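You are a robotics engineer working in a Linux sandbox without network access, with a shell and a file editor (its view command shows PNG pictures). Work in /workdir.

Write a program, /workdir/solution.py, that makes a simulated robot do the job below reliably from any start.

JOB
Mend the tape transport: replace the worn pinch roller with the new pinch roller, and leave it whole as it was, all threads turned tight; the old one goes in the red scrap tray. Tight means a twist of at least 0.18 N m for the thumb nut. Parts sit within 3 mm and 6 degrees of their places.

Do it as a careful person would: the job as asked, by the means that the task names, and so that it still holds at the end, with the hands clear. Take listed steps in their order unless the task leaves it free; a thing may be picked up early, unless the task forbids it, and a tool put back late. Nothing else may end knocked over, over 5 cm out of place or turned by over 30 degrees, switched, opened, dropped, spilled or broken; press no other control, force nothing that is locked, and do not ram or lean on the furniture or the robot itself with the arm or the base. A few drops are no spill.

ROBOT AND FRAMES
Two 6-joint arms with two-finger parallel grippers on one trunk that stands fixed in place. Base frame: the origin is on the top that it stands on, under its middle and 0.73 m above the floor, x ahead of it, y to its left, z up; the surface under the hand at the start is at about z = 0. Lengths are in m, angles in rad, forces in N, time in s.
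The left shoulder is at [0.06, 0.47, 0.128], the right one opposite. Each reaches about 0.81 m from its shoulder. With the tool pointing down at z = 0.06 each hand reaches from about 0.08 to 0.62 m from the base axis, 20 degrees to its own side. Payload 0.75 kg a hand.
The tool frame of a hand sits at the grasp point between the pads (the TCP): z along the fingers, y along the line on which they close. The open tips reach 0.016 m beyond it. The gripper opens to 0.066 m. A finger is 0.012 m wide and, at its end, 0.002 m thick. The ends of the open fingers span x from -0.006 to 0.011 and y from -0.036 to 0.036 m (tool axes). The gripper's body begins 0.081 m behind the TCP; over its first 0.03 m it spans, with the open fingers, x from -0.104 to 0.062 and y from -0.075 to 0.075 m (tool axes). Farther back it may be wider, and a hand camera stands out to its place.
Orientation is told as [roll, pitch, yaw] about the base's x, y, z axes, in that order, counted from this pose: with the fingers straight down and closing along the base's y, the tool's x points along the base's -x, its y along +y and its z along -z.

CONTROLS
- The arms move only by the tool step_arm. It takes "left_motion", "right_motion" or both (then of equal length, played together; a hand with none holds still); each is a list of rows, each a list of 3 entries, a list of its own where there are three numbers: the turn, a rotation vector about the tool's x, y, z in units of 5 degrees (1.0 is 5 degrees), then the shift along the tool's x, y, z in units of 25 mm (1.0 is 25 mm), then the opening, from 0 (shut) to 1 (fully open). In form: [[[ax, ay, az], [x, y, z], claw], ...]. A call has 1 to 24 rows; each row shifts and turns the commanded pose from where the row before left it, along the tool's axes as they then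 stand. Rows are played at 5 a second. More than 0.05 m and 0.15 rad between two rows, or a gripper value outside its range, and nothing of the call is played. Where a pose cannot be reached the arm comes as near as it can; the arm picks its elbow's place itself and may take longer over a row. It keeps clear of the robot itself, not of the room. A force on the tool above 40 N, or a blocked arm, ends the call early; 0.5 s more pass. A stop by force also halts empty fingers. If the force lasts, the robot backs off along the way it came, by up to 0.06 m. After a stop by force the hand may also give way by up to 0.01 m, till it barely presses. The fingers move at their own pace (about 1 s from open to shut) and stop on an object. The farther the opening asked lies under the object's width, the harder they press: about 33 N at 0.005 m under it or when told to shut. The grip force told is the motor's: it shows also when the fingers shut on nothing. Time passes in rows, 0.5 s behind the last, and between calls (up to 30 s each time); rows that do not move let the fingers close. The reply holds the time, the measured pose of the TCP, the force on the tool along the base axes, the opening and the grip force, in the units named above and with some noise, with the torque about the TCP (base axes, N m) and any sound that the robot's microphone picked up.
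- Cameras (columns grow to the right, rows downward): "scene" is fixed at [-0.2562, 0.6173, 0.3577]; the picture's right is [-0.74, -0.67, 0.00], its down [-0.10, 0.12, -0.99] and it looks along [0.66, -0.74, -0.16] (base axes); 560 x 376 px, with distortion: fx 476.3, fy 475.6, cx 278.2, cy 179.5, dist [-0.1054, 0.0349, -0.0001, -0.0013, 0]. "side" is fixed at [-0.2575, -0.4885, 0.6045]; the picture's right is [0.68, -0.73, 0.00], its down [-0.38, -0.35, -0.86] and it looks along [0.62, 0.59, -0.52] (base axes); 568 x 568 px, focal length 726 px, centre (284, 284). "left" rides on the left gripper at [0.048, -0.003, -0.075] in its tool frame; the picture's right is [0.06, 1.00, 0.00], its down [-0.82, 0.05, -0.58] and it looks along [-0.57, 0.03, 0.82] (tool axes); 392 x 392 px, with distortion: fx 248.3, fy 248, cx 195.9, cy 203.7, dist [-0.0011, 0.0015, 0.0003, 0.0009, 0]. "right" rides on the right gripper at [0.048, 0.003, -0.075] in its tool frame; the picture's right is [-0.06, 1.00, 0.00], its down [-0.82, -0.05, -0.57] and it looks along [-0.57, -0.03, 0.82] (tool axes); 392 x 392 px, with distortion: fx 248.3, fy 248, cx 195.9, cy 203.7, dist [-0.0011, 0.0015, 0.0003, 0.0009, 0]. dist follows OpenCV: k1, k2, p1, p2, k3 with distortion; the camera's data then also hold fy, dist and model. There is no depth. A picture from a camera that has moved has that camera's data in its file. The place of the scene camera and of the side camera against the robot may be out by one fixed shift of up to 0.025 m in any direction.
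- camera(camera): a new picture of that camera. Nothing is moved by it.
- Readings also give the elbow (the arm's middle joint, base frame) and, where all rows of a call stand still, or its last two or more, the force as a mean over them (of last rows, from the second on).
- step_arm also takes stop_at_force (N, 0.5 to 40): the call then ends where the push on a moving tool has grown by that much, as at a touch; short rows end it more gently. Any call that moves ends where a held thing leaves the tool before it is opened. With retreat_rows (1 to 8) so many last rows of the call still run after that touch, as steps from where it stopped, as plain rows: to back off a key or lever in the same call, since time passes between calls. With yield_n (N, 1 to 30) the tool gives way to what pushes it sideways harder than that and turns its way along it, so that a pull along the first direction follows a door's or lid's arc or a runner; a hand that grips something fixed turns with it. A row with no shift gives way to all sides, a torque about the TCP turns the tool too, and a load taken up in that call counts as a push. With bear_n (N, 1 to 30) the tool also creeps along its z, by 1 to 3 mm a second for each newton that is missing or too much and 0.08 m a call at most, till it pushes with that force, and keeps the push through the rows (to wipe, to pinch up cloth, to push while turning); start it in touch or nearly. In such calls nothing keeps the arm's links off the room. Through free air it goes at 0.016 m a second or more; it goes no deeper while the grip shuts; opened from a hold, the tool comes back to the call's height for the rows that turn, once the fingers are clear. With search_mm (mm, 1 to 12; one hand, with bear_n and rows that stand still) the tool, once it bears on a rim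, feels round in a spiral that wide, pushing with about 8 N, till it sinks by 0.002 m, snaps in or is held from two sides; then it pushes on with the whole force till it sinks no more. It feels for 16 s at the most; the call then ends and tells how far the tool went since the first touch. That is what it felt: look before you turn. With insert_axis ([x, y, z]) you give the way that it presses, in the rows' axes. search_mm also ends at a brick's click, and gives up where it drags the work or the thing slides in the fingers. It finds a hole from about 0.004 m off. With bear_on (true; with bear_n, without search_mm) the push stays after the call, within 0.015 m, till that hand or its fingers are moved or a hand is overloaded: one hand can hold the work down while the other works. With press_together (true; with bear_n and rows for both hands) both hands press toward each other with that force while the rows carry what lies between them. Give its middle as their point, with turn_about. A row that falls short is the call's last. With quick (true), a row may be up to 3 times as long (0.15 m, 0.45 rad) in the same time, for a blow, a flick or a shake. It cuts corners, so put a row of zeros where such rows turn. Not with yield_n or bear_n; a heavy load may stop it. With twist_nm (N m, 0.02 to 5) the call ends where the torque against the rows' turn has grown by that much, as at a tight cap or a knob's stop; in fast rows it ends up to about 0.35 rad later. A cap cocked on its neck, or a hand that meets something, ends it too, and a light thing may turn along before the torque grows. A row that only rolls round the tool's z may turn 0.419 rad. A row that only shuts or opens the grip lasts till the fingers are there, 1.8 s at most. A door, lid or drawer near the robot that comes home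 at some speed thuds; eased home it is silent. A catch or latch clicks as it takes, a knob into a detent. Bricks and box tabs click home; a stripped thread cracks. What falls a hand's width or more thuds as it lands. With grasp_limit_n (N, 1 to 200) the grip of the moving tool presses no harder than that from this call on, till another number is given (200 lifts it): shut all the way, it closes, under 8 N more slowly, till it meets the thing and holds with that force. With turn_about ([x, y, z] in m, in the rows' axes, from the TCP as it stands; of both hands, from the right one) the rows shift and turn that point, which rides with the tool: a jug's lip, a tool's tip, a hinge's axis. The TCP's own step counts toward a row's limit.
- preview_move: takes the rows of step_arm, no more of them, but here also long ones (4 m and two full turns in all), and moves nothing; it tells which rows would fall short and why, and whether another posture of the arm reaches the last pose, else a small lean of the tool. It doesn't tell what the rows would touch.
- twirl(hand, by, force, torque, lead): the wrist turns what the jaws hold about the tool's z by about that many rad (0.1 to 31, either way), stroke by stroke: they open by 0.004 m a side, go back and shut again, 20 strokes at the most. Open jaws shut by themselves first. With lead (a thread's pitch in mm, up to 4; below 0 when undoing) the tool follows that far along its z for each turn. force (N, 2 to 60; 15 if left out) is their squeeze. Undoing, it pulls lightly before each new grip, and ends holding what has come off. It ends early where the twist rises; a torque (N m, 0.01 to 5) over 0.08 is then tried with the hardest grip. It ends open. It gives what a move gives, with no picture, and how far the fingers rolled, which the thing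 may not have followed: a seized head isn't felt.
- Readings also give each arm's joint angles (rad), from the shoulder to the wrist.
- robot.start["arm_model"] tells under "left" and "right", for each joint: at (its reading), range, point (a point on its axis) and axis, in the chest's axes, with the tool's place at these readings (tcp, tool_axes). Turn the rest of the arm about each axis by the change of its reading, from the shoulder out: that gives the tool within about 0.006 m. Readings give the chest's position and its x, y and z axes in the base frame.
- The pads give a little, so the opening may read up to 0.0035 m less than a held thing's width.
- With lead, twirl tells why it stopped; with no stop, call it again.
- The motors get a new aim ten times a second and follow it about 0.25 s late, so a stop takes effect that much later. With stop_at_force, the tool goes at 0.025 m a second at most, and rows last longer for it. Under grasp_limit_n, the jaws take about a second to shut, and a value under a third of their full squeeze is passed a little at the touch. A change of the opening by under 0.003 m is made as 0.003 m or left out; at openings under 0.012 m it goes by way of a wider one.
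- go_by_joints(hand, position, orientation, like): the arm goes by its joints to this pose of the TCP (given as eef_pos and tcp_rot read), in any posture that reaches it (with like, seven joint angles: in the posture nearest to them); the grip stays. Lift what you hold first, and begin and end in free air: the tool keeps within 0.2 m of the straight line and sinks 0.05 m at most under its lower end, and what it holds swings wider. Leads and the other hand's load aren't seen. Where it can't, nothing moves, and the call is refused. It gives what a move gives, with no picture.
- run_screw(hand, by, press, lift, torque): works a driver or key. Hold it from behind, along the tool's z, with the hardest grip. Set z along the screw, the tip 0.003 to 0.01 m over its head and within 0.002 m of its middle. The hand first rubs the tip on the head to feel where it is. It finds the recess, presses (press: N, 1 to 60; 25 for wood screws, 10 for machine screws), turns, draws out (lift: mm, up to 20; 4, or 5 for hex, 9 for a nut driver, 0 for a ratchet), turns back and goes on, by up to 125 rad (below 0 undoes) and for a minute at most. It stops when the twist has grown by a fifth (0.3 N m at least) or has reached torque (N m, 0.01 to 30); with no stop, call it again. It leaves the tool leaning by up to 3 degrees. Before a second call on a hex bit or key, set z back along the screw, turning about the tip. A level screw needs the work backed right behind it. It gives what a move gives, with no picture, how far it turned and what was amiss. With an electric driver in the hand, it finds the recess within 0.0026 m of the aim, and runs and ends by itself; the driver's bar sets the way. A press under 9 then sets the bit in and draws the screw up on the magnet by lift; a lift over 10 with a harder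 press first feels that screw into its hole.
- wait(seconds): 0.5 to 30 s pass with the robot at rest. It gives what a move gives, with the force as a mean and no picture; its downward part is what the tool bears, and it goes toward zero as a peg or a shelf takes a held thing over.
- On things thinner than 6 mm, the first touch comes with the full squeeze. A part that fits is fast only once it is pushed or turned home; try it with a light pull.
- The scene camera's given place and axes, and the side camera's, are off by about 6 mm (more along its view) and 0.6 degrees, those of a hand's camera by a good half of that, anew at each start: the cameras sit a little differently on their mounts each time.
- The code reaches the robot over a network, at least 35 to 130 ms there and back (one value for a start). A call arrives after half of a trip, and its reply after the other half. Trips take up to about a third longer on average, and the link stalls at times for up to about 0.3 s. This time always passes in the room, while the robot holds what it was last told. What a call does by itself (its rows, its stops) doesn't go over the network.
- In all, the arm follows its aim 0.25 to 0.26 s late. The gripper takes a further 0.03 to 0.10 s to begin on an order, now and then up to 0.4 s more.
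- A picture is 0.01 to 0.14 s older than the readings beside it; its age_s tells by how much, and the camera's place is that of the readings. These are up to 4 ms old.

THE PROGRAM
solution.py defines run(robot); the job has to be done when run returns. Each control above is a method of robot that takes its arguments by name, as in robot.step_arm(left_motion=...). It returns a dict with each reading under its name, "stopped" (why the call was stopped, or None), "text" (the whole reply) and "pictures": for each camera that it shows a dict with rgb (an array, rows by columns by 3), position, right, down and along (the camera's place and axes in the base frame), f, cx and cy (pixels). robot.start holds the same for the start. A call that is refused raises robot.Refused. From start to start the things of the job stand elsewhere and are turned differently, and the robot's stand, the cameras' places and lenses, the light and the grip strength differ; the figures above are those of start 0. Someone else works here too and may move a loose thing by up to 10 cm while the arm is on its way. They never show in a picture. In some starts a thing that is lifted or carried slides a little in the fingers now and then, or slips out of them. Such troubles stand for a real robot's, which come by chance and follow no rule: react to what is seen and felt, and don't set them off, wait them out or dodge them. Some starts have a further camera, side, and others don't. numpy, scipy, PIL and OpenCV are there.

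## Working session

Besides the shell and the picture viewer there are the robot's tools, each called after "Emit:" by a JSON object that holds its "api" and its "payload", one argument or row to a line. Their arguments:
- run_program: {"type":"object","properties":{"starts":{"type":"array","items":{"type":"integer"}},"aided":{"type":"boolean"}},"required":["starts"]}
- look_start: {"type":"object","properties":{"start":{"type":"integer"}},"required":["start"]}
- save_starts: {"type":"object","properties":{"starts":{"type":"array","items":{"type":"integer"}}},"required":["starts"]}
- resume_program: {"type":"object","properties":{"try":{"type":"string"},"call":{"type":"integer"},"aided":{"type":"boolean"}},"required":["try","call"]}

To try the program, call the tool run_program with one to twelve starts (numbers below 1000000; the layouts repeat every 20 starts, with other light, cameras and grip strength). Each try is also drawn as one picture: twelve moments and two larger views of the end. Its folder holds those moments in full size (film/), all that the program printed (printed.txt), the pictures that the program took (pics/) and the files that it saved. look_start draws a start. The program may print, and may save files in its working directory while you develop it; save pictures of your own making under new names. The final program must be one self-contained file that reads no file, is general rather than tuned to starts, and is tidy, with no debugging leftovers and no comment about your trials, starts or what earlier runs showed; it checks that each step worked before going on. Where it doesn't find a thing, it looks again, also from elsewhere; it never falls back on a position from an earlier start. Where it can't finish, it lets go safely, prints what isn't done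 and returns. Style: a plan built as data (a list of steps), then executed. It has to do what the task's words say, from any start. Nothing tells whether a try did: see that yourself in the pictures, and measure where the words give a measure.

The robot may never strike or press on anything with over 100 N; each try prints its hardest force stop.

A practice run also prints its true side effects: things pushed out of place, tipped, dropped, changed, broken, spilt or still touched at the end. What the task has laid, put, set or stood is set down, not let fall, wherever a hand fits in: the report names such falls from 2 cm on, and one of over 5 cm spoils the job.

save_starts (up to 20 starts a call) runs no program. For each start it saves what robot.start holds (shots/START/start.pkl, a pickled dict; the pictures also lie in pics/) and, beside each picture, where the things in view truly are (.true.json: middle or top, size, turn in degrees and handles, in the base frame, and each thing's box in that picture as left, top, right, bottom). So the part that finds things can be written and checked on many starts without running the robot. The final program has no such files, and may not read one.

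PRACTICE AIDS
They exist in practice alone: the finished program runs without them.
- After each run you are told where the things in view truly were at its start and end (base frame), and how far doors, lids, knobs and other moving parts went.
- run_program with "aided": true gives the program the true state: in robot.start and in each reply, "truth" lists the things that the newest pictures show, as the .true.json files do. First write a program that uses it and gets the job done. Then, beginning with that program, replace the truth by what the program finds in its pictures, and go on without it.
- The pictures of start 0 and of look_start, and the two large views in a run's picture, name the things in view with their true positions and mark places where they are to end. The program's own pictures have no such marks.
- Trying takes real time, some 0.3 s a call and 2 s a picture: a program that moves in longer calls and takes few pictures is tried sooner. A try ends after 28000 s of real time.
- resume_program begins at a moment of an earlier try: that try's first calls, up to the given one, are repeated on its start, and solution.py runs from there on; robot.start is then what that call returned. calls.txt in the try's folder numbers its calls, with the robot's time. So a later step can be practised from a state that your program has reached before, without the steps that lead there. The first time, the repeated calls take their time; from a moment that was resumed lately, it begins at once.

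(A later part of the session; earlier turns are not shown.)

```bash
cd /workdir && sed -n 1,380p src/e_job.py
```

```text
# ---------------------------------------------------------------- the job

REACH = 0.585
HIGH, LOW = 0.155, 0.050
STROKE = 2.9
THREAD_TURNS, PITCH = 6.15, 0.001
BINDS, HOLDS, TIGHT = 0.11, 0.22, 0.27
FAVOURED_YAWS = (0.0, 1.2, -1.2, 2.4, -2.4, 0.0)
LOOKOUTS = [(0, 0.17), (-1.3, 0.2), (1.3, 0.2), (0, 0.27), (-2.2, 0.24), (2.2, 0.24)]
PROBES = [(0, 0)] * 2 + [(r * np.cos(a), r * np.sin(a)) for r in (0.0012, 0.0024) for a in TURN * np.arange(5) * 0.4]


def gripper_points(opening):
    """Points on the fingers, the gripper's body and its camera, in the tool's frame."""
    points = [(x, side * (opening / 2 + out), TIP - up) for side in (-1, 1)
              for up in (0, 0.005, 0.012, 0.02, 0.03, 0.045, 0.06)
              for x in (-0.001 - 0.23 * up, 0.004, min(0.0095 + 0.25 * up, 0.023))
              for out in (0, 0.003 + 0.27 * up)]
    points += [(x, y, -0.08) for x in np.linspace(-0.035, 0.06, 6) for y in np.linspace(-0.075, 0.075, 9)]
    points += [(x, y, -0.105) for x in (-0.06, -0.08, -0.104) for y in (-0.02, 0, 0.02)]
    return np.array(points + [(x, y, -0.058) for x in (0.035, 0.05, 0.065) for y in (-0.02, 0, 0.02)])


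def grasps_on(part, lead):
    """Tool poses, in the part's frame, that take it as it lies, `lead` along the pads from the wrist's axis.

    A part that has toppled is taken with the tool leaning, so that leaning the other way turns it up.
    """
    up = part.frame[2, :3]
    if not part.round:
        yaws = np.array([-1, 1]) * np.pi / 2
    else:
        yaws = AROUND if tilt_of(part.frame) < 0.15 else np.arctan2(up[1], up[0]) + np.array([0, np.pi])
    if up[2] > 0.7 or not part.round:
        return [hand(0, 0, part.tips + TIP, yaw) @ pose((-lead, 0, 0)) for yaw in yaws]
    grasps = [hand(*part.centre, yaw) @ pitched(lean)
              @ pose((0.003 * np.sin(2 * lean) - 0.0043, 0, 0.002 + 0.003 * np.sin(lean) ** 8 - TIP))
              for yaw in yaws for lean in np.radians([-135, -90, -45, 45, 90, 135, 180])]
    return [grasp for grasp in grasps if (part.frame @ grasp)[2, 2] < -0.62]


def sits_well(part, allowance=0.0):
    """Whether a held part is straight and deep enough in the fingers to be put on."""
    x, _, z = part.local[:3, 3]
    return (part.local[2, 2] < -np.cos(0.09 + 20 * allowance) and abs(x - 0.003) < 0.0055 + allowance
            and abs(z - TIP - part.tips - 0.0005) < 0.0037 + allowance)


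class Job:
    def __init__(self, robot):
        self.sounds = []
        self.arms = {side: Arm(robot, side, self.sounds) for side in ("left", "right")}
        self.world = World(self.arms)
        self.board, self.deck, self.tray = self.world.board, self.world.deck, self.world.tray
        self.parts = self.world.parts
        self.idle_torques = {side: [0.09] * 3 for side in self.arms}
        self.resting, self.favoured_yaw = set(), 0.0

    # which arm, and how it gets there

    def arms_for(self, *frames):
        """The arms that reach all these places, or come nearest; the one nearer to the transport first."""
        arms = sorted(self.arms.values(), key=lambda arm: arm.stretch(self.deck.frame))
        limits = [max(REACH, min(arm.stretch(frame) for arm in arms)) for frame in frames]
        return [arm for arm in arms if all(arm.stretch(frame) <= limit for frame, limit in zip(frames, limits))]

    def arm_for(self, frame, *further):
        """The arm for this place, if possible one that reaches the further places too."""
        return (self.arms_for(frame, *further) or self.arms_for(frame))[0]

    def holder_of(self, part):
        return part.carrier if part.carrier in self.arms.values() else None

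    def rest(self, arm):
        if arm.side not in self.resting:
            self.cruise(arm, hand(0.27, 0.7 * arm.pivots[0, 1], 0.24), FULL_OPENING)
            self.resting.add(arm.side)

    def travel(self, arm, goal, opening=None):
        """Moves this arm to the goal once the other is out of the way."""
        self.rest(next(other for other in self.arms.values() if other is not arm))
        self.resting.discard(arm.side)
        self.cruise(arm, goal, opening)

    def cruise(self, arm, goal, opening):
        """Up, across and down, high enough to clear what lies between."""
        load, start = self.world.held_by(arm), arm.frame
        path = carry(inv(self.deck.frame), np.linspace(start[:3, 3], goal[:3, 3], 20)) * (1, 1, 0) + (0, 0, 0.03)
        room = 0.025 + (load.radius if load else 0.015) + 0.2 * max(tilt_of(start), tilt_of(goal))
        height = HIGH if self.deck.face.distance(path).min() < room else LOW
        height += self.board.frame[2, 3] + max(TIP, load.local[2, 3] if load else 0)
        legs = [(raised(goal, max(0, height - goal[2, 3])), 0.15 if load else 0.2)]
        if norm((goal - start)[:2, 3]) < 0.012 and norm(difference(goal, start)[3:]) < 0.2:
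            legs = []
        elif start[2, 3] < height - 0.004:
            legs.insert(0, (raised(start, height - start[2, 3]), 0.1))
        if not legs or goal[2, 3] < height:
            legs.append((goal, 0.1))
        self.move(arm, *legs, opening=None if load else opening)

    def move(self, arm, *legs, **options):
        """Leads the tool along the legs. Only a move that is meant to touch may end at a force."""
        arm.move(*legs, **options)
        self.check_hold(arm)
        if arm.hindrance and not (options.get("touching") and "force" in arm.hindrance):
            raise Trouble(f"the {arm.side} arm was hindered: {arm.hindrance}")

    def check_hold(self, arm):
        part = self.world.held_by(arm)
        if part and (arm.opening < part.width - 0.004 or "left the tool" in arm.hindrance):
            self.write_off(part)
            raise Trouble(f"the {part.name} slipped out of the fingers")

    def write_off(self, part):
        """Notes that the part, with what rides on it, has fallen somewhere below."""
        for lost in [rider for rider in self.parts.values() if rider.carrier is part] + [part]:
            place = lost.frame[:3, 3]
            height = self.board.frame[2, 3] + self.world.floor_under(lost, place)
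            if self.world.is_on_pins(lost, lost.frame):
                height = (self.deck.frame @ lost.seat)[2, 3]
            lost.put(level(*place[:2], height, 0 if lost.round else yaw_of(lost.frame)), self.board)
            lost.astray, lost.untouched = True, False
        self.world.shake_deck(0.001)

    def easiest(self, arm, tools, opening, thing, costs=0.0):
        """Index of the tool pose that keeps best clear of other things and turns the wrist least."""
        points = gripper_points(opening)
        others = [body for body in self.world.bodies(thing) + self.world.fixtures if body.carrier not in (arm, thing)]

        def cost(tool):
            gaps = np.array([body.distance(carry(tool, points)) for body in others])
            crowding = (np.maximum(0, 0.006 - gaps) ** 2).sum() / 0.003 ** 2
            yaw = wrapped(yaw_of(tool) - yaw_of(self.deck.frame) - self.favoured_yaw)
            return crowding + 0.3 * abs(yaw) + 1000 * (not arm.can_take(tool))

        return int(np.argmin(np.array([cost(tool) for tool in tools]) + costs))

    # looking

    def look(self, arm):
        """A picture, from which the place of a held part is measured too."""
        view, part = self.world.look(arm), self.world.held_by(arm)
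        if part:
            view.shows_load = self.world.refit_held(view, arm, part)
            self.check_hold(arm)
        return view

    def look_at_deck(self, arm):
        view = self.look(arm)
        if view.puzzling:
            raise Trouble("the transport is not where it was")
        return view

    def look_around(self, arm, point, first=0):
        """Views of the surroundings of a point, from one side after another."""
        for yaw, height in np.roll(LOOKOUTS, -first, 0):
            yaw += self.favoured_yaw
            ahead = -0.01 if self.world.held_by(arm) else 0.2 * height
            place = point[:2] - ahead * np.array([np.cos(yaw), np.sin(yaw)])
            tool = arm.drawn_in(hand(*np.clip(place, (0.2, -1), (0.42, 1)), height, yaw))
            if arm.can_take(tool):
                self.travel(arm, tool, FULL_OPENING)
                yield self.look(arm)

    def look_closely(self, arm, thing, swing=0.0):
        """A view of a thing from just above it, turned by about this much from the favoured side."""
        yaws = AROUND if thing.round else yaw_of(thing.frame) + np.array([-1, 1]) * np.pi / 2
        place = carry(thing.frame, thing.centre) + (0, 0, 0.053 + TIP)
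        tools = [hand(*place, yaw) for yaw in yaws]
        costs = np.abs(wrapped(yaws - yaw_of(arm.frame) - swing)) * bool(swing)
        self.travel(arm, tools[self.easiest(arm, tools, FULL_OPENING, thing, costs)], FULL_OPENING)
        return self.look(arm)

    def seek(self, thing, first=0):
        """Searches for a loose thing: where it was last, then all about the board."""
        ahead = 0.07 if thing is self.tray else -0.13
        points = [carry(self.board.frame, (x, y, 0)) for x in (ahead, -ahead) for y in (-0.24, 0.24)]
        for point in [thing.frame[:3, 3]] * (thing.carrier is not None) + points:
            for view in self.look_around(self.arm_for(pose(point)), point, first):
                if self.world.find(view, thing, point, 0.22):
                    return
        raise Trouble(f"the {thing.name} is not to be found")

    def spot(self, part, *further):
        """Makes sure, from close by, where a loose part lies."""
        for again in range(5):
            believed = part.frame[:3, 3]
            view = self.look_closely(self.arm_for(part.frame, *further), part)
            if not part.astray and self.world.refit(view, part):
                return
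            part.astray = True
            if not (self.world.find(view, part, believed, 0.14) or again and self.world.refit(view, part)):
                self.seek(part, again)
            elif norm(part.frame[:3, 3] - believed) < 0.025:
                part.astray = False
                return
        raise Trouble(f"the {part.name} is not seen clearly")

    def inspect(self, arm, part, within):
        """Whether a part on the pins is seen this near to its seat, from here or from two other sides."""
        gaps = []
        for swing in (0, 2.0, 2.0):
            view = self.look_closely(arm, part, swing) if swing else self.look(arm)
            gap = self.world.gap_to_seat(view, part)
            if gap is not None:
                if gap < within:
                    return True
                gaps.append(gap)
        if gaps:
            part.local = raised(part.seat, np.median(gaps))
        else:
            self.write_off(part)
        return False

    def steer(self, arm, aim, within, height_within=0.0015, thing=None):
        """Brings the tool to aim(), which each new picture may shift."""
        load = self.world.held_by(arm)
        point, lever = (load.local[:3, 3], 0.015 if load.round else 0.082) if load else (np.zeros(3), 0.03)
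        for _ in range(4):
            view = self.look_at_deck(arm)
            if thing is not None and thing.carrier is self.board and not self.world.refit(view, thing):
                raise Trouble(f"the {thing.name} is not where it was")
            miss = norm(difference(aim(), arm.frame)[:3] * (1, 1, 0.5))
            if miss > 0.005:
                self.move(arm, (aim(), 0.04))
            arm.settle(aim(), within, height_within, point, lever)
            self.check_hold(arm)
            if miss < 6 * within:
                return

    # taking and leaving

    def surround(self, arm, part, lead=0.003):
        """Puts the open fingers round a part."""
        grasps, opening = grasps_on(part, lead), min(FULL_OPENING, part.width + 0.014)
        costs = [15 * np.arccos(np.clip(-grasp[2, 2], -1, 1))
                 + 10 * (not part.round and not arm.can_take(self.deck.frame @ part.seat @ grasp)) for grasp in grasps]
        grasp = grasps[self.easiest(arm, [part.frame @ grasp for grasp in grasps], opening, part, costs)]
        clear = 0.009 + (part.height - part.tips if part.frame[2, 2] > 0.7 else part.radius)
        self.travel(arm, raised(part.frame @ grasp, clear), opening)
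        self.steer(arm, lambda: raised(part.frame @ grasp, clear), 0.001, 0.004, part)
        self.move(arm, (part.frame @ grasp, 0.04))
        self.steer(arm, lambda: part.frame @ grasp, 0.0007, 0.0012)

    def close_on(self, arm, part):
        """Shuts the fingers on the part, which they centre between them."""
        local = inv(arm.frame) @ part.frame
        arm.play([0.0], touching=True)
        if abs(arm.opening - part.width) > 0.002:
            raise Trouble(f"the fingers missed the {part.name}")
        local[1, 3] -= carry(local, part.centre)[1]
        part.carrier, part.local, part.untouched = arm, local, False

    def draw(self, arm, distance, most_force):
        """Draws a held part straight up in short steps, harder while it sticks. Returns whether it came."""
        start, force, risen = arm.frame, 0.0, 0.0
        while risen < distance and force <= most_force:
            arm.play([arm.reach(raised(start, risen + 0.004))] * 2, touching=True, force=force)
            self.check_hold(arm)
            before, risen = risen, arm.frame[2, 3] - start[2, 3]
            force += 2.5 * (risen - before < 0.0015)
        arm.play([arm.joints], touching=True)
        self.world.shake_deck(0.001)
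        return risen >= distance

    def lift(self, arm, part, from_pins):
        """Lifts a gripped part clear and makes sure that it has come along."""
        rise = 0.025
        if from_pins:
            rise = part.entries[0] + 0.012 - (inv(self.deck.frame) @ part.frame)[2, 3]
        self.move(arm, (raised(arm.frame, max(rise, 0.005)), 0.03))
        if not self.look(arm).shows_load:
            raise Trouble(f"the {part.name} is not seen in the fingers")

    def take(self, arm, part):
        on_pins = part.carrier is self.deck
        self.surround(arm, part)
        self.close_on(arm, part)
        if on_pins and not self.draw(arm, 0.005, 12):
            part.carrier, part.local = self.deck, part.seat
            raise Trouble(f"the {part.name} does not come off")
        self.lift(arm, part, on_pins)

    def let_go(self, arm, part, carrier):
        """Opens the fingers and draws them back, till the part is well in view."""
        part.put(part.frame, carrier)
        arm.play([arm.joints, min(FULL_OPENING, part.width + 0.012)], touching=True)
        start = arm.frame
        self.move(arm, (raised(start, 0.016), 0.05), (raised(start, 0.04), 0.1))

    def set_down(self, arm, part, place, watch=None):
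        """Sets the held part down on a floor at place(), as nearly upright as the tool can lean."""
        lean = np.arctan2(part.local[0, 2], -part.local[2, 2])
        quarters = int(np.sign(lean) * np.ceil((abs(lean) - 1.0) / (np.pi / 2)))
        pitch = (lean - quarters * np.pi / 2) * (abs(lean) > 0.3)
        across = 0 if part.round else yaw_of(pose(axes=DOWN) @ part.local)

        def aim(spin, height):
            tool = hand(0, 0, height, yaw_of(place()) + spin - across) @ pitched(pitch)
            shift = carry(place() @ part.lying(quarters), part.centre) - tool[:3, :3] @ carry(part.local, part.centre)
            return pose(shift) @ tool

        spins = AROUND if part.round else (0, np.pi)
        spin = spins[self.easiest(arm, [aim(spin, 0) for spin in spins], min(FULL_OPENING, part.width + 0.012), part)]
        hover = 0.03 if watch else 0.014
        self.travel(arm, aim(spin, hover))
        self.steer(arm, lambda: aim(spin, hover), 0.002, 0.004, watch)
        self.move(arm, (aim(spin, 0.005), 0.04), (aim(spin, -0.001), 0.02), touching=True)
        lying = place() @ part.lying(-quarters, spin)
        lying[:2, 3] += (carry(part.frame, part.centre) - carry(lying, part.centre))[:2]
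        self.let_go(arm, part, self.board)
        part.put(lying, self.board)
        if pitch or not self.world.refit(self.look(arm), part):
            part.astray = True
            self.spot(part)

    def free_place(self, part, arms):
        """A clear place on the board that all these arms reach, in the board's frame."""
        if part.round:
            places = [level(x, y, BOARD_TOP) for x in (-0.128, 0.12) for y in np.linspace(-0.3, 0.3, 61)]
        else:
            places = [level(0.015, side * y, BOARD_TOP, np.pi / 2) for side in (-1, 1) for y in (0.285, 0.19)]
        others = [body for body in self.world.bodies(part)[1:] if body.carrier is not part]

        def cost(place):
            frame = self.board.frame @ place
            points = carry(frame, part.top_points((0.5, 1)) * (1, 1, 0.5))
            gaps = [body.distance(points).min() for body in others]
            crowding = sum(max(0, (0.03 if body.round else 0.018) - gap) for body, gap in zip(others, gaps))
            stretch = max(arm.stretch(frame) for arm in arms)
            shared = len(self.arms_for(frame)) > len(arms)
            awkward = 100 * (stretch > REACH) + 5 * (stretch < 0.25) + abs(stretch - 0.31)
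            return 1000 * crowding + awkward + 0.5 * shared + 2 * (place[0, 3] > 0.1)

        return min(places, key=cost)

    def park(self, arm, part, *other_arms):
        """Sets a held part down on the board, within reach of the other arms too."""
        place = self.free_place(part, {arm, *other_arms})
        self.set_down(arm, part, lambda: self.board.frame @ place)

    def fetch(self, part, *further):
        """Gets the part into a hand, which it returns."""
        if not self.holder_of(part):
            if part.carrier is self.board:
                self.spot(part, *further)
            self.take(self.arm_for(part.frame, *further), part)
        return self.holder_of(part)

    def bring(self, part, goal):
        """Gets the part well into a hand that reaches the goal, by way of the board where need be."""
        for _ in range(6):
            arm = self.fetch(part, goal)
            if arm not in self.arms_for(goal):
                self.park(arm, part, *self.arms.values())
            elif sits_well(part):
                return arm
            else:
                self.park(arm, part)
        raise Trouble(f"the {part.name} cannot be gripped well")

    # putting on

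    def height_of(self, part):
        """Height of the part's highest hole, in the deck's frame."""
        return carry(inv(self.deck.frame) @ part.frame, part.holes)[:, 2].max()

    def enter(self, arm, part):
        """Gets a held part onto its pins. Returns the tool's pose for each height of the part."""
        spins = AROUND if part.round else [0]
        tools = [self.deck.frame @ part.seat @ level(0, 0, 0, spin) @ inv(part.local) for spin in spins]
        spin = spins[self.easiest(arm, tools, min(FULL_OPENING, part.width + 0.012), part)]

        def aim(height, probe=(0, 0)):
            return self.deck.frame @ level(*(part.seat[:2, 3] + probe), height, spin) @ inv(part.local)

        self.travel(arm, aim(part.entries[0] + 0.018))
        self.look_at_deck(arm)
        for entry in part.entries:
            probes = iter(PROBES)
```

```bash
cd /workdir && sed -n 381,730p src/e_job.py
```

```text
            while self.height_of(part) > entry - 0.003:
                probe = next(probes, None)
                if probe is None or not sits_well(part, 0.0025):
                    raise Trouble(f"the {part.name} does not go on")
                if self.height_of(part) < entry + 0.002:
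                    self.move(arm, (aim(entry + 0.007, probe), 0.03))
                self.move(arm, (aim(entry + 0.003, probe), 0.02), touching=True)
                self.steer(arm, lambda: aim(entry + 0.003, probe), 0.0005)
                self.push(arm, (aim(entry - 0.008, probe), 0.012))
        return aim

    def push(self, arm, leg):
        """A move that may end against the deck, and a look at how far it went."""
        self.move(arm, leg, touching=True)
        self.world.shake_deck(0.0005)
        self.look_at_deck(arm)

    def lower(self, arm, part, aim):
        """Slides a held part down its pins, easing it where it jams."""
        seat, jams = part.seat[2, 3], 0
        while self.height_of(part) > seat + 0.003 and jams < 3:
            before = self.height_of(part)
            self.push(arm, (aim(max(before - 0.016, seat - 0.003)), 0.025))
            if self.height_of(part) > max(before - 0.006, seat + 0.003):
                jams += 1
                self.move(arm, (aim(self.height_of(part) + 0.002), 0.02), touching=True)

    def has_snapped(self):
        return any("snap" in sound for sound in self.sounds)

    def press(self, arm, part):
        """Presses on a part with the shut fingers, harder and harder till it snaps home."""
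        tools = [self.deck.frame @ part.seat @ hand(0, 0, part.height + TIP, yaw) @ pose((-0.004, 0, 0))
                 for yaw in AROUND]
        local = inv(self.deck.frame) @ tools[self.easiest(arm, tools, 0, part)]
        self.travel(arm, raised(self.deck.frame @ local, 0.025), 0)
        self.steer(arm, lambda: raised(self.deck.frame @ local, 0.014), 0.0007, 0.003)
        goal = self.deck.frame @ local
        self.move(arm, (raised(goal, 0.003), 0.012), touching=True)
        for force in range(9, 40, 5):
            joints = arm.reach(raised(goal, arm.frame[2, 3] - goal[2, 3] - 0.002))
            if not arm.play([joints] * 3, touching=True, force=-force) or self.has_snapped():
                break
        self.world.shake_deck(0.001)
        self.move(arm, (raised(arm.frame, 0.04), 0.06), opening=0.04)

    # nuts

    def reach_nut(self, nut):
        """Returns the arm for a nut on its stud, with its fingers round it."""
        arm = self.arm_for(nut.frame)
        if norm((inv(arm.frame) @ nut.frame)[:3, 3] - (0, 0, TIP + nut.tips)) > 0.012:
            self.surround(arm, nut, lead=0)
        return arm

    def wind_back(self, arm, nut, wrist, follow=0.6, lead=0.0):
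        """Opens, turns the wrist back and centres the fingers on the nut, which they follow up its stud."""
        height = nut.tips + TIP + follow * PITCH * np.clip(nut.turns_out, 0, THREAD_TURNS)

        def aim(lead):
            x, y, z = (self.deck.frame @ nut.seat)[:3, 3]
            return hand(x, y, z + height, yaw_of(arm.frame)) @ pose((-lead, 0, 0))

        joints = arm.rolled(arm.wrist, arm.reach(aim(0)))
        if not arm.play([arm.joints, nut.width + 0.01, joints, arm.rolled(wrist, joints)]):
            raise Trouble(f"the {arm.side} arm was hindered: {arm.hindrance}")
        self.world.shake_deck(0.0004)
        self.steer(arm, lambda: aim(lead), 0.0009, 0.002)

    def turn_nut(self, arm, nut, wrist, **options):
        """Grips the nut on its stud and turns the wrist to this angle. Returns whether it got there."""
        before, joints = arm.wrist, arm.joints
        arm.play([nut.width - 0.007, joints, arm.rolled(wrist, joints)], touching=True, **options)
        self.count_turns(arm, nut, before)
        return not arm.hindrance

    def twist_nut(self, arm, nut, angle):
        """Turns the gripped nut a little tighter. Returns the torque beyond what the wrist shows when idle."""
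        before = arm.wrist
        arm.twist(angle)
        self.count_turns(arm, nut, before)
        return arm.torque - np.mean(self.idle_torques[arm.side])

    @staticmethod
    def count_turns(arm, nut, wrist_before):
        nut.turns_out += (arm.wrist - wrist_before) / TURN
        if abs(arm.opening - nut.width) > 0.004:
            raise Trouble(f"the fingers lost the {nut.name}")

    def comes_off(self, arm, nut):
        """Tries the gripped nut with a light pull. If it comes, the hand holds it."""
        nut.put(raised(self.deck.frame @ nut.seat, PITCH * THREAD_TURNS), arm)
        if self.draw(arm, 0.005, 3):
            nut.turns_out = THREAD_TURNS
            return True
        nut.carrier, nut.local = self.deck, nut.seat
        return False

    def run_down(self, arm, nut):
        """Turns the nut down its stud till it binds, feeling its way over the last part."""
        while nut.turns_out > -3:
            self.wind_back(arm, nut, STROKE)
            free = np.clip(TURN * (nut.turns_out - 0.35), 0, 2 * STROKE)
            if not self.turn_nut(arm, nut, STROKE - free, twist_nm=0.25):
                return
            if free > STROKE and arm.torque < 0.3:
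                self.idle_torques[arm.side].append(arm.torque)
            for angle in [0.0] + [0.12] * int((arm.wrist + STROKE) / 0.12):
                if self.twist_nut(arm, nut, angle) > BINDS and self.twist_nut(arm, nut, 0.0) > BINDS:
                    return
        raise Trouble(f"the {nut.name} turns without getting tight")

    def firm_up(self, arm, nut):
        """Takes the nut deeper between the pads and twists it step by step. Returns whether it got tight."""
        self.wind_back(arm, nut, np.clip(arm.wrist, 1 - STROKE, STROKE), lead=0.003)
        self.turn_nut(arm, nut, arm.wrist)
        torques = [0.0] * 6
        for _ in range(18):
            torques.append(self.twist_nut(arm, nut, 0.025 if max(torques[-2:]) < TIGHT else 0.008))
            if np.mean(torques[-3:]) > TIGHT or np.mean(torques[-6:]) > HOLDS:
                return True
        return False

    # steps

    def find_transport(self):
        views = [(arm, None) for arm in self.arms.values()]
        views += [(arm, hand(0.24, share * arm.pivots[0, 1], 0.27))
                  for share in (0.3, 0.6) for arm in self.arms.values()]
        for arm, tool in views:
            if tool is not None:
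                self.travel(arm, tool, FULL_OPENING)
            if self.world.find_deck(arm.picture(), arm, with_board=True):
                break
        else:
            raise Trouble("the transport is not to be found")
        for arm in reversed(self.arms_for()):
            toward = np.sign(arm.pivots[0, 1] - self.deck.frame[1, 3])
            for tool in (hand(-0.1, toward * 0.2, 0.23), hand(-0.04, toward * 0.16, 0.19, -toward * 1.3)):
                self.travel(arm, self.deck.frame @ tool, FULL_OPENING)
                self.look(arm)
            if not arm.acquainted:
                raise Trouble(f"the {arm.side} camera does not see the transport")

    def find_loose(self, name):
        self.seek(self.parts.get(name, self.tray))

    def unscrew(self, name):
        nut = self.parts[name]
        if nut.carrier is not self.deck:
            return
        arm, nut.untouched = self.reach_nut(nut), False
        for _ in range(12):
            last = nut.turns_out + 2 * STROKE / TURN > THREAD_TURNS + 0.3
            self.wind_back(arm, nut, -STROKE, follow=1.0 if last else 0.6)
            self.turn_nut(arm, nut, STROKE)
            if last and self.comes_off(arm, nut):
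                return self.lift(arm, nut, True)
        raise Trouble(f"the {name} does not come off")

    def lay_aside(self, name):
        part = self.parts[name]
        if part.carrier is not self.board or self.world.floor_under(part, part.frame[:3, 3]) > BOARD_TOP + 0.002:
            self.park(self.fetch(part), part)

    def pull_off(self, name, cap_name):
        """The smooth cap gives the pads too little hold, so it rides off on the rubber roller under it."""
        roller, cap = self.parts[name], self.parts[cap_name]
        if roller.carrier is self.deck:
            arm = self.arm_for(roller.frame)
            self.surround(arm, roller, lead=0.004)
            self.close_on(arm, roller)
            if cap.carrier is self.deck:
                cap.carrier, cap.local, cap.untouched = roller, level(0, 0, roller.height), False
            if not self.draw(arm, 0.010, 30):
                roller.carrier, roller.local = self.deck, roller.seat
                raise Trouble(f"the {cap_name} does not come loose")
            self.lift(arm, roller, True)
        if self.holder_of(roller):
            self.park(roller.carrier, roller, self.arm_for(self.tray.frame))
        if cap.carrier is roller:
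            cap.put(cap.frame, self.board)
            self.spot(cap)
        self.lay_aside(cap_name)
        self.lay_aside(name)
        self.sounds.clear()

    def is_seated(self, part):
        return part.carrier is self.deck and part.local[2, 3] < part.seat[2, 3] + 0.003

    def put_on(self, name):
        part = self.parts[name]
        if self.is_seated(part):
            return
        arm = self.bring(part, self.deck.frame @ part.seat)
        self.lower(arm, part, self.enter(arm, part))
        self.let_go(arm, part, self.deck)
        if not self.inspect(arm, part, 0.003):
            raise Trouble(f"the {name} is not in its place")

    def push_home(self, name):
        self.put_on(name)
        part = self.parts[name]
        arm = self.arm_for(part.frame)
        for _ in range(3):
            if not self.has_snapped():
                self.press(arm, part)
        if not self.inspect(arm, part, 0.003 if self.has_snapped() else 0.0005):
            raise Trouble(f"the {name} is not home")

    def is_in_tray(self, part):
        place = carry(inv(self.tray.frame) @ part.frame, part.centre)
        return part.carrier is self.board and np.abs(place).max() < 0.026

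    def scrap(self, name):
        part = self.parts[name]
        if self.is_in_tray(part):
            return
        arm = self.bring(part, self.tray.frame)
        view = next(self.look_around(arm, self.tray.frame[:3, 3]))
        if not (self.world.refit(view, self.tray) or self.world.find(view, self.tray, self.tray.frame[:3, 3], 0.2)):
            self.park(arm, part)
            self.seek(self.tray)
            raise Trouble("the scrap tray was not where it had been")
        if arm.stretch(self.tray.frame) > FULL_STRETCH + 0.01:
            raise Trouble("the scrap tray is out of reach")
        self.set_down(arm, part, lambda: self.tray.frame @ level(0, 0, TRAY_FLOOR), self.tray)
        if not self.is_in_tray(part):
            raise Trouble(f"the {name} is not in the tray")

    def start_nut(self, name):
        """Sets the nut on its stud and turns it till the thread has taken it."""
        nut = self.parts[name]
        if nut.carrier is not self.deck:
            self.enter(self.bring(nut, self.deck.frame @ nut.seat), nut)
            nut.carrier, nut.local, nut.turns_out = self.deck, nut.seat, THREAD_TURNS
        arm = self.reach_nut(nut)
        for _ in range(3):
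            if nut.turns_out > THREAD_TURNS - 1.5:
                self.wind_back(arm, nut, STROKE, follow=0.5)
                self.turn_nut(arm, nut, -STROKE, force=-6)
        if self.comes_off(arm, nut):
            raise Trouble(f"the thread did not take the {name}")

    def tighten(self, name):
        nut = self.parts[name]
        if nut.carrier is not self.deck:
            self.start_nut(name)
        arm = self.reach_nut(nut)
        for _ in range(4):
            self.run_down(arm, nut)
            if self.firm_up(arm, nut):
                self.let_go(arm, nut, self.deck)
                if not self.inspect(arm, nut, 0.002):
                    raise Trouble(f"the {name} is stuck above its seat")
                return
        raise Trouble(f"the {name} does not get tight")

    def clear_hands(self):
        for arm in self.arms.values():
            self.rest(arm)

    # running

    def recover(self, names):
        """Frees the hands from where a step broke off, keeping what they hold, and looks how things stand."""
        for arm in self.arms.values():
            if arm.side in self.resting:
                continue
            if not self.world.held_by(arm):
                arm.play([arm.joints, min(FULL_OPENING, arm.opening + 0.012)], touching=True)
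            self.move(arm, (raised(arm.frame, max(0.01, 0.18 - arm.frame[2, 3])), 0.05))
            self.world.shake_deck(0.002)
            if self.look(arm).puzzling:
                views = self.look_around(arm, self.deck.frame[:3, 3])
                if not any(not view.puzzling or self.world.find_deck(view, arm, with_board=False) for view in views):
                    raise Trouble("the transport is not to be found")
        for part in [self.parts[name] for name in names if name in self.parts]:
            if part.carrier is self.deck and not part.untouched:
                self.inspect(self.arm_for(part.frame), part, 0.002)
            if part.astray:
                self.spot(part)

    def attempt(self, step, *names):
        """Does one step, trying again from another side after trouble. Returns whether it got done."""
        for again, yaw in enumerate(FAVOURED_YAWS):
            self.favoured_yaw = yaw
            try:
                if again:
                    self.recover(names)
                step(self, *names)
                return True
            except (Trouble, np.linalg.LinAlgError) as trouble:
                print(f"{' '.join((step.__name__, *names))}: {trouble}")
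        return False

    def give_up(self):
        for arm in self.arms.values():
            part = self.world.held_by(arm)
            if part:
                self.park(arm, part)
        self.clear_hands()


PLAN = [
    (Job.find_transport,),
    (Job.find_loose, "scrap tray"),
    (Job.find_loose, "new roller"),
    (Job.unscrew, "left nut"),
    (Job.lay_aside, "left nut"),
    (Job.unscrew, "right nut"),
    (Job.lay_aside, "right nut"),
    (Job.lay_aside, "cover"),
    (Job.lay_aside, "left spacer"),
    (Job.lay_aside, "right spacer"),
    (Job.lay_aside, "shield"),
    (Job.pull_off, "worn roller", "cap"),
    (Job.put_on, "new roller"),
    (Job.put_on, "cap"),
    (Job.push_home, "cap"),
    (Job.scrap, "worn roller"),
    (Job.put_on, "shield"),
    (Job.put_on, "right spacer"),
    (Job.put_on, "left spacer"),
    (Job.put_on, "cover"),
    (Job.start_nut, "right nut"),
    (Job.tighten, "right nut"),
    (Job.start_nut, "left nut"),
    (Job.tighten, "left nut"),
    (Job.clear_hands,),
]


def run(robot):
    job = Job(robot)
    for number, step in enumerate(PLAN):
        if not job.attempt(*step):
            job.attempt(Job.give_up)
            print("Not done:", "; ".join(" ".join((action.__name__, *names)) for action, *names in PLAN[number:]))
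            return
    print("The new pinch roller is in, the transport is whole and the worn roller lies in the scrap tray.")
```

```bash
cd /workdir && cat harness.py; cat t_data.py; cat dump.py
```

```text
"""development wrapper round job.py: logs calls, fits and truth; pickles the state at each step"""
import sys,os,pickle,shutil,time,traceback,copy,glob
sys.path.insert(0,'/workdir')
import numpy as np, job
from job import *
np.set_printoptions(precision=1,suppress=True,linewidth=220)
TRUE={'cover':'head cover','shield':'head shield','cap':'roller cap','worn roller':'worn pinch roller','new roller':'new pinch roller','left nut':'thumb nut','right nut':'thumb nut','left spacer':'cover spacer','right spacer':'cover spacer','scrap tray':'red scrap tray','tape transport':'tape transport'}
class Log:
    def __init__(s,robot,first=0,out='log.txt'):
        s.robot=robot;s.start=robot.start;s.Refused=robot.Refused;s.out=open(out,'w');s.f=open('log.pkl','wb') if out=='log.txt' else None
        s.n=first;s.t=robot.start.get('t',0);s.T=robot.start.get('truth',[]);s.dump('start',{},robot.start);s.depth=0;s.last=robot.start
    def dump(s,*e):
        if s.f: pickle.dump(e,s.f);s.f.flush()
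    def __getattr__(s,n):
        if n.startswith('__'): raise AttributeError(n)
        def f(**k):
            r=getattr(s.robot,n)(**k);s.n+=1;s.t=r.get('t',s.t);s.T=r.get('truth',s.T);s.dump(n,k,r)
            if n!='camera': s.last=r
            odd=[l for l in r.get('text','').split('\n') if 'heard' in l or 'stopped' in l or 'short' in l]
            if odd: s.say('!!',*odd)
            return r
        return f
    def say(s,*a): print('c%d t%.0f %s'%(s.n,s.t,' '*s.depth),*a,file=s.out,flush=True)
    def truth(s,body):
        c=[t for t in s.T if t['name']==TRUE.get(body.name) and 'centre' in t]
        if not c: return '-'
        t=min(c,key=lambda t:norm(np.array(t['centre'])-body.frame[:3,3]))
        return '(%d %d foot %d yaw %d tilt %d)'%(*np.round(np.array(t['centre'][:2])*1e3),round(t['foot_top_z'][0]*1e3),t['yaw'],t['tilt'])
L=None;J=None;VIEWS=[]
def short(x):
    if isinstance(x,(Body,)): return x.name
    if isinstance(x,Arm): return x.side[0].upper()
    if isinstance(x,(float,np.floating)): return '%.4g'%x
    if isinstance(x,(str,int,bool,np.bool_)) or x is None: return str(x)
    return '.'
def trace(cls,name,after=None,enter=True):
    old=getattr(cls,name)
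    def f(self,*a,**k):
        if enter: L.say(name,*map(short,a))
        L.depth+=1
        try: r=old(self,*a,**k)
        except Trouble as e:
            if not getattr(e,'told',0): L.say('TROUBLE',e);e.told=1
            raise
        finally: L.depth-=1
        if after: after(self,r,*a,**k)
        return r
    f.__name__=name;setattr(cls,name,f)
def mm(f): return f[:3,3]*1e3
def install():
    for n in 'surround close_on take set_down let_go park bring enter press spot seek recover lift check_seated comes_off'.split():
        if hasattr(Job,n): trace(Job,n)
    def scene(self,fit,view,arm,tries,*a): self._fit=fit;self._tries=tries
    trace(World,'fit_scene',scene,False)
    def look(self,view,arm):
        f=self._fit;del self._fit;rel=inv(self.board.frame)@self.deck.frame
        L.say('look',arm.side[0],'sup %.2f b%d d%d/%d'%(f.support,f.hits[f.owners==1].sum(),f.hits[f.owners==2].sum(),(f.owners==2).sum()),'WIDE'*(self._tries>1),'PUZZLING'*view.puzzling,'tool',mm(inv(self.deck.frame)@arm.frame),'w%.2f'%arm.wrist,'deck',mm(rel)[:2],'%.1f'%np.degrees(yaw_of(rel)),L.truth(self.deck))
    trace(World,'look',look,False)
    def loc(self,fit,body,*a,**k): L.fit=fit
    trace(View,'locate',loc,False)
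    def held(self,r,view,arm,part):
        L.say('held',part.name,r,'sup %.2f/%d'%(L.fit.support,len(L.fit.hits)),'local',mm(part.local),'tilt %.1f'%np.degrees(tilt_of(part.local)),'at',mm(inv(self.deck.frame)@part.frame),'%.1f'%np.degrees(tilt_of(inv(self.deck.frame)@part.frame)),'open %.1f'%(arm.opening*1e3),L.truth(part))
    trace(World,'refit_held',held,False)
    def acc(self,r,view,thing,fits):
        L.say('accept',thing.name,r,[(round(float(f.support),2),int(f.hits.sum())) for f in sorted(fits,key=lambda f:-f.merit)[:3]],mm(thing.frame),L.truth(thing),'col',*(['%.2f %.2f %.2f'%(self.ratio[0]-self.ratio[1],self.ratio[2]-self.ratio[1],self.ratio[1])] if getattr(self,'ratio',None) is not None else []));self.ratio=None
    trace(World,'accept',acc,False)
    trace(World,'gap_to_seat',lambda self,r,view,part:L.say('gap',part.name,r if r is None else round(r*1e3,1),'sup %.2f/%d'%(L.fit.support,len(L.fit.hits)),L.truth(part)),False)
    trace(Job,'turn_nut',lambda self,r,arm,nut,*a,**k:L.say('turned',r,'out %.3f'%self.turns_out[nut.name],'w %.3f'%arm.wrist,'strain Nm %.2f'%(arm.strain[5]*10.4),'tz',L.last[arm.side+'_torque'][2],'open %.1f'%(arm.opening*1e3)),False)
    trace(Arm,'twist',lambda arm,r,lead:L.say('twist %.3f'%lead,'w %.3f'%arm.wrist,'strain Nm %.2f'%(arm.strain[5]*10.4),'tz',L.last[arm.side+'_torque'][2]),False)
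    trace(Arm,'grip',lambda arm,r,o:L.say('gripped %.1f'%(arm.opening*1e3),'force',L.last[arm.side+'_grip_force']),False)
    def played(arm,r,track,touching=False,**k):
        if touching: L.say('touch',r,'tool',mm(inv(J.deck.frame)@arm.frame),'Fz %.0f'%(np.linalg.solve(arm.true_pose(arm.joints)[1].T,arm.strain*STIFFNESS)[2]))
    trace(Arm,'play',played,False)
def save(i):
    for a in J.arms.values(): a.robot=None
    pickle.dump((L.n,J),open('state_%02d.pkl'%i,'wb'))
    for a in J.arms.values(): a.robot=L
def bare(robot):
    "the state at call 199 of 006_start0"
    robot.start={**pickle.load(open('/workdir/shots/0/start.pkl','rb')),**{k:v for k,v in robot.start.items() if k!='pictures'}}
    now=robot.start;robot.start=pickle.load(open('/workdir/shots/0/start.pkl','rb'));J=Job(robot);W=J.world
    for a in J.arms.values():
        v=View(robot.start['pictures'][a.side]);a.find_fingers(v);a.note(now);a.claw=min(1,a.opening/.066)
    W.board.put(level(.335,.09,0));W.deck.put(level(.332,.092,0,.035))
    W.doubt[W.FIXED,W.FIXED]=np.kron(np.ones((2,2)),spread((.004,.004,.001),(.002,.002,.01)))+block_diag(STILL,spread((.002,.002,1e-4),(1e-3,1e-3,.02)))
    for n,(x,y,yaw) in {'left nut':(.202,.38,0),'right nut':(.204,.324,0),'left spacer':(.202,.269,0),'right spacer':(.205,.215,0),'cover':(.342,.376,np.pi/2),'shield':(.343,.285,np.pi/2),'new roller':(.246,-.205,0)}.items():
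        W.parts[n].put(level(x,y,.009,yaw),W.board);W.parts[n].untouched=False
    W.tray.put(level(.43,-.175,.009),W.board);J.resting={'right'};J.turns_out={k:THREAD_TURNS for k in J.turns_out}
    return J
def main(robot,state=None,first=0,last=99,experiment=None,call=0):
    global L,J
    shutil.copy(job.__file__,'job_used.py');L=Log(robot,call);install()
    try:
        if state is None: J=Job(L)
        elif state=='bare':
            J=bare(L)
            for a in J.arms.values():
                J.travel(a,hand(.27,.7*a.pivots[0,1]*.6,.24),FULL_OPENING) if a.side=='left' else None
            J.look(J.arms['left']);J.travel(J.arms['left'],J.deck.frame@hand(-.06,0,.19));J.look(J.arms['left'])
        else:
            L.n,J=pickle.load(open('/workdir/runs/%s/state_%02d.pkl'%(state,first),'rb'))
            for a in J.arms.values(): a.robot=L
        if experiment: experiment(J,L)
        for i,step in list(enumerate(PLAN))[first:last]:
            save(i);L.say('=== STEP',i,step[0].__name__,*step[1:])
            if not J.attempt(*step): print('FAILED at',i);return
        save(last if last<99 else len(PLAN));print('DONE')
    except Exception:
        L.say(traceback.format_exc());print(traceback.format_exc()[-400:])
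"offline tests of the vision on data/*.pkl"
import sys,glob,pickle,numpy as np,time
sys.path.insert(0,'/workdir')
import job
from job import *
from harness import TRUE
np.set_printoptions(precision=1,suppress=True,linewidth=200)
class R: start=pickle.load(open('/workdir/shots/0/start.pkl','rb'))
def setup(d,key='after'):
    arms={s:Arm(R,s,[]) for s in('left','right')};W=World(arms)
    class H:
        def __init__(s,f): s.frame=f
    B={b.name:b for b in [W.board,W.deck,W.tray,*W.parts.values()]}
    hand_=H(d['tool']);W.arms={'left':hand_,'right':hand_}
    for n,(c,f,u) in d[key].items():
        B[n].carrier=None;B[n].local=f
        if u is not None: B[n].untouched=u
    for n,(c,f,u) in d[key].items():
        if c: B[n].put(f,B.get(c,hand_))
    v=View(d['picture']);v.camera=d['camera'];v.hide_fingers(d['mount'],d['opening'])
    v.board_colour=v.colour(carry(W.board.frame,W.board.top_points((0.3,0.5,0.7,0.9))),W.bodies()[1:])
    return W,v,hand_
def truth(d,body,frame=None):
    frame=body.frame if frame is None else frame
    c=[t for t in d['truth'] or [] if t['name']==TRUE.get(body.name) and 'centre' in t]
    return min(c,key=lambda t:norm(np.array(t['centre'])-frame[:3,3])) if c else None
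def looks(pat='013*'):
    for f in sorted(glob.glob('/workdir/data/%s.pkl'%pat)):
        for d in pickle.load(open(f,'rb')): yield d
"python3 dump.py RUN : replays a run, writes data/RUN.pkl = list of looks with beliefs and truth"
import sys,os,pickle,numpy as np,replay
run=sys.argv[1];job=replay.use(run);import harness
out=[];old=job.Job.look;oi=harness.install
def name(c): return None if c is None else getattr(c,'name',None) or c.side
def state(W): return {b.name:(name(b.carrier),b.frame.copy(),getattr(b,'untouched',None)) for b in [W.board,W.deck,W.tray,*W.parts.values()]}
def look(self,arm):
    before=state(self.world);pic=[]
    try: v=old(self,arm)
    except job.Trouble: raise
    L=harness.L;r=L.robot.E[L.n][2]
    out.append(dict(run=run,n=L.n,side=arm.side,camera=v.camera.copy(),opening=arm.opening,mount=arm.mount.copy(),tool=arm.frame.copy(),before=before,after=state(self.world),truth=r.get('truth'),picture=r['pictures'][arm.side]))
    return v
job.Job.look=look
replay.go(run)
pickle.dump(out,open('/workdir/data/%s.pkl'%run,'wb'));print(run,len(out))
```

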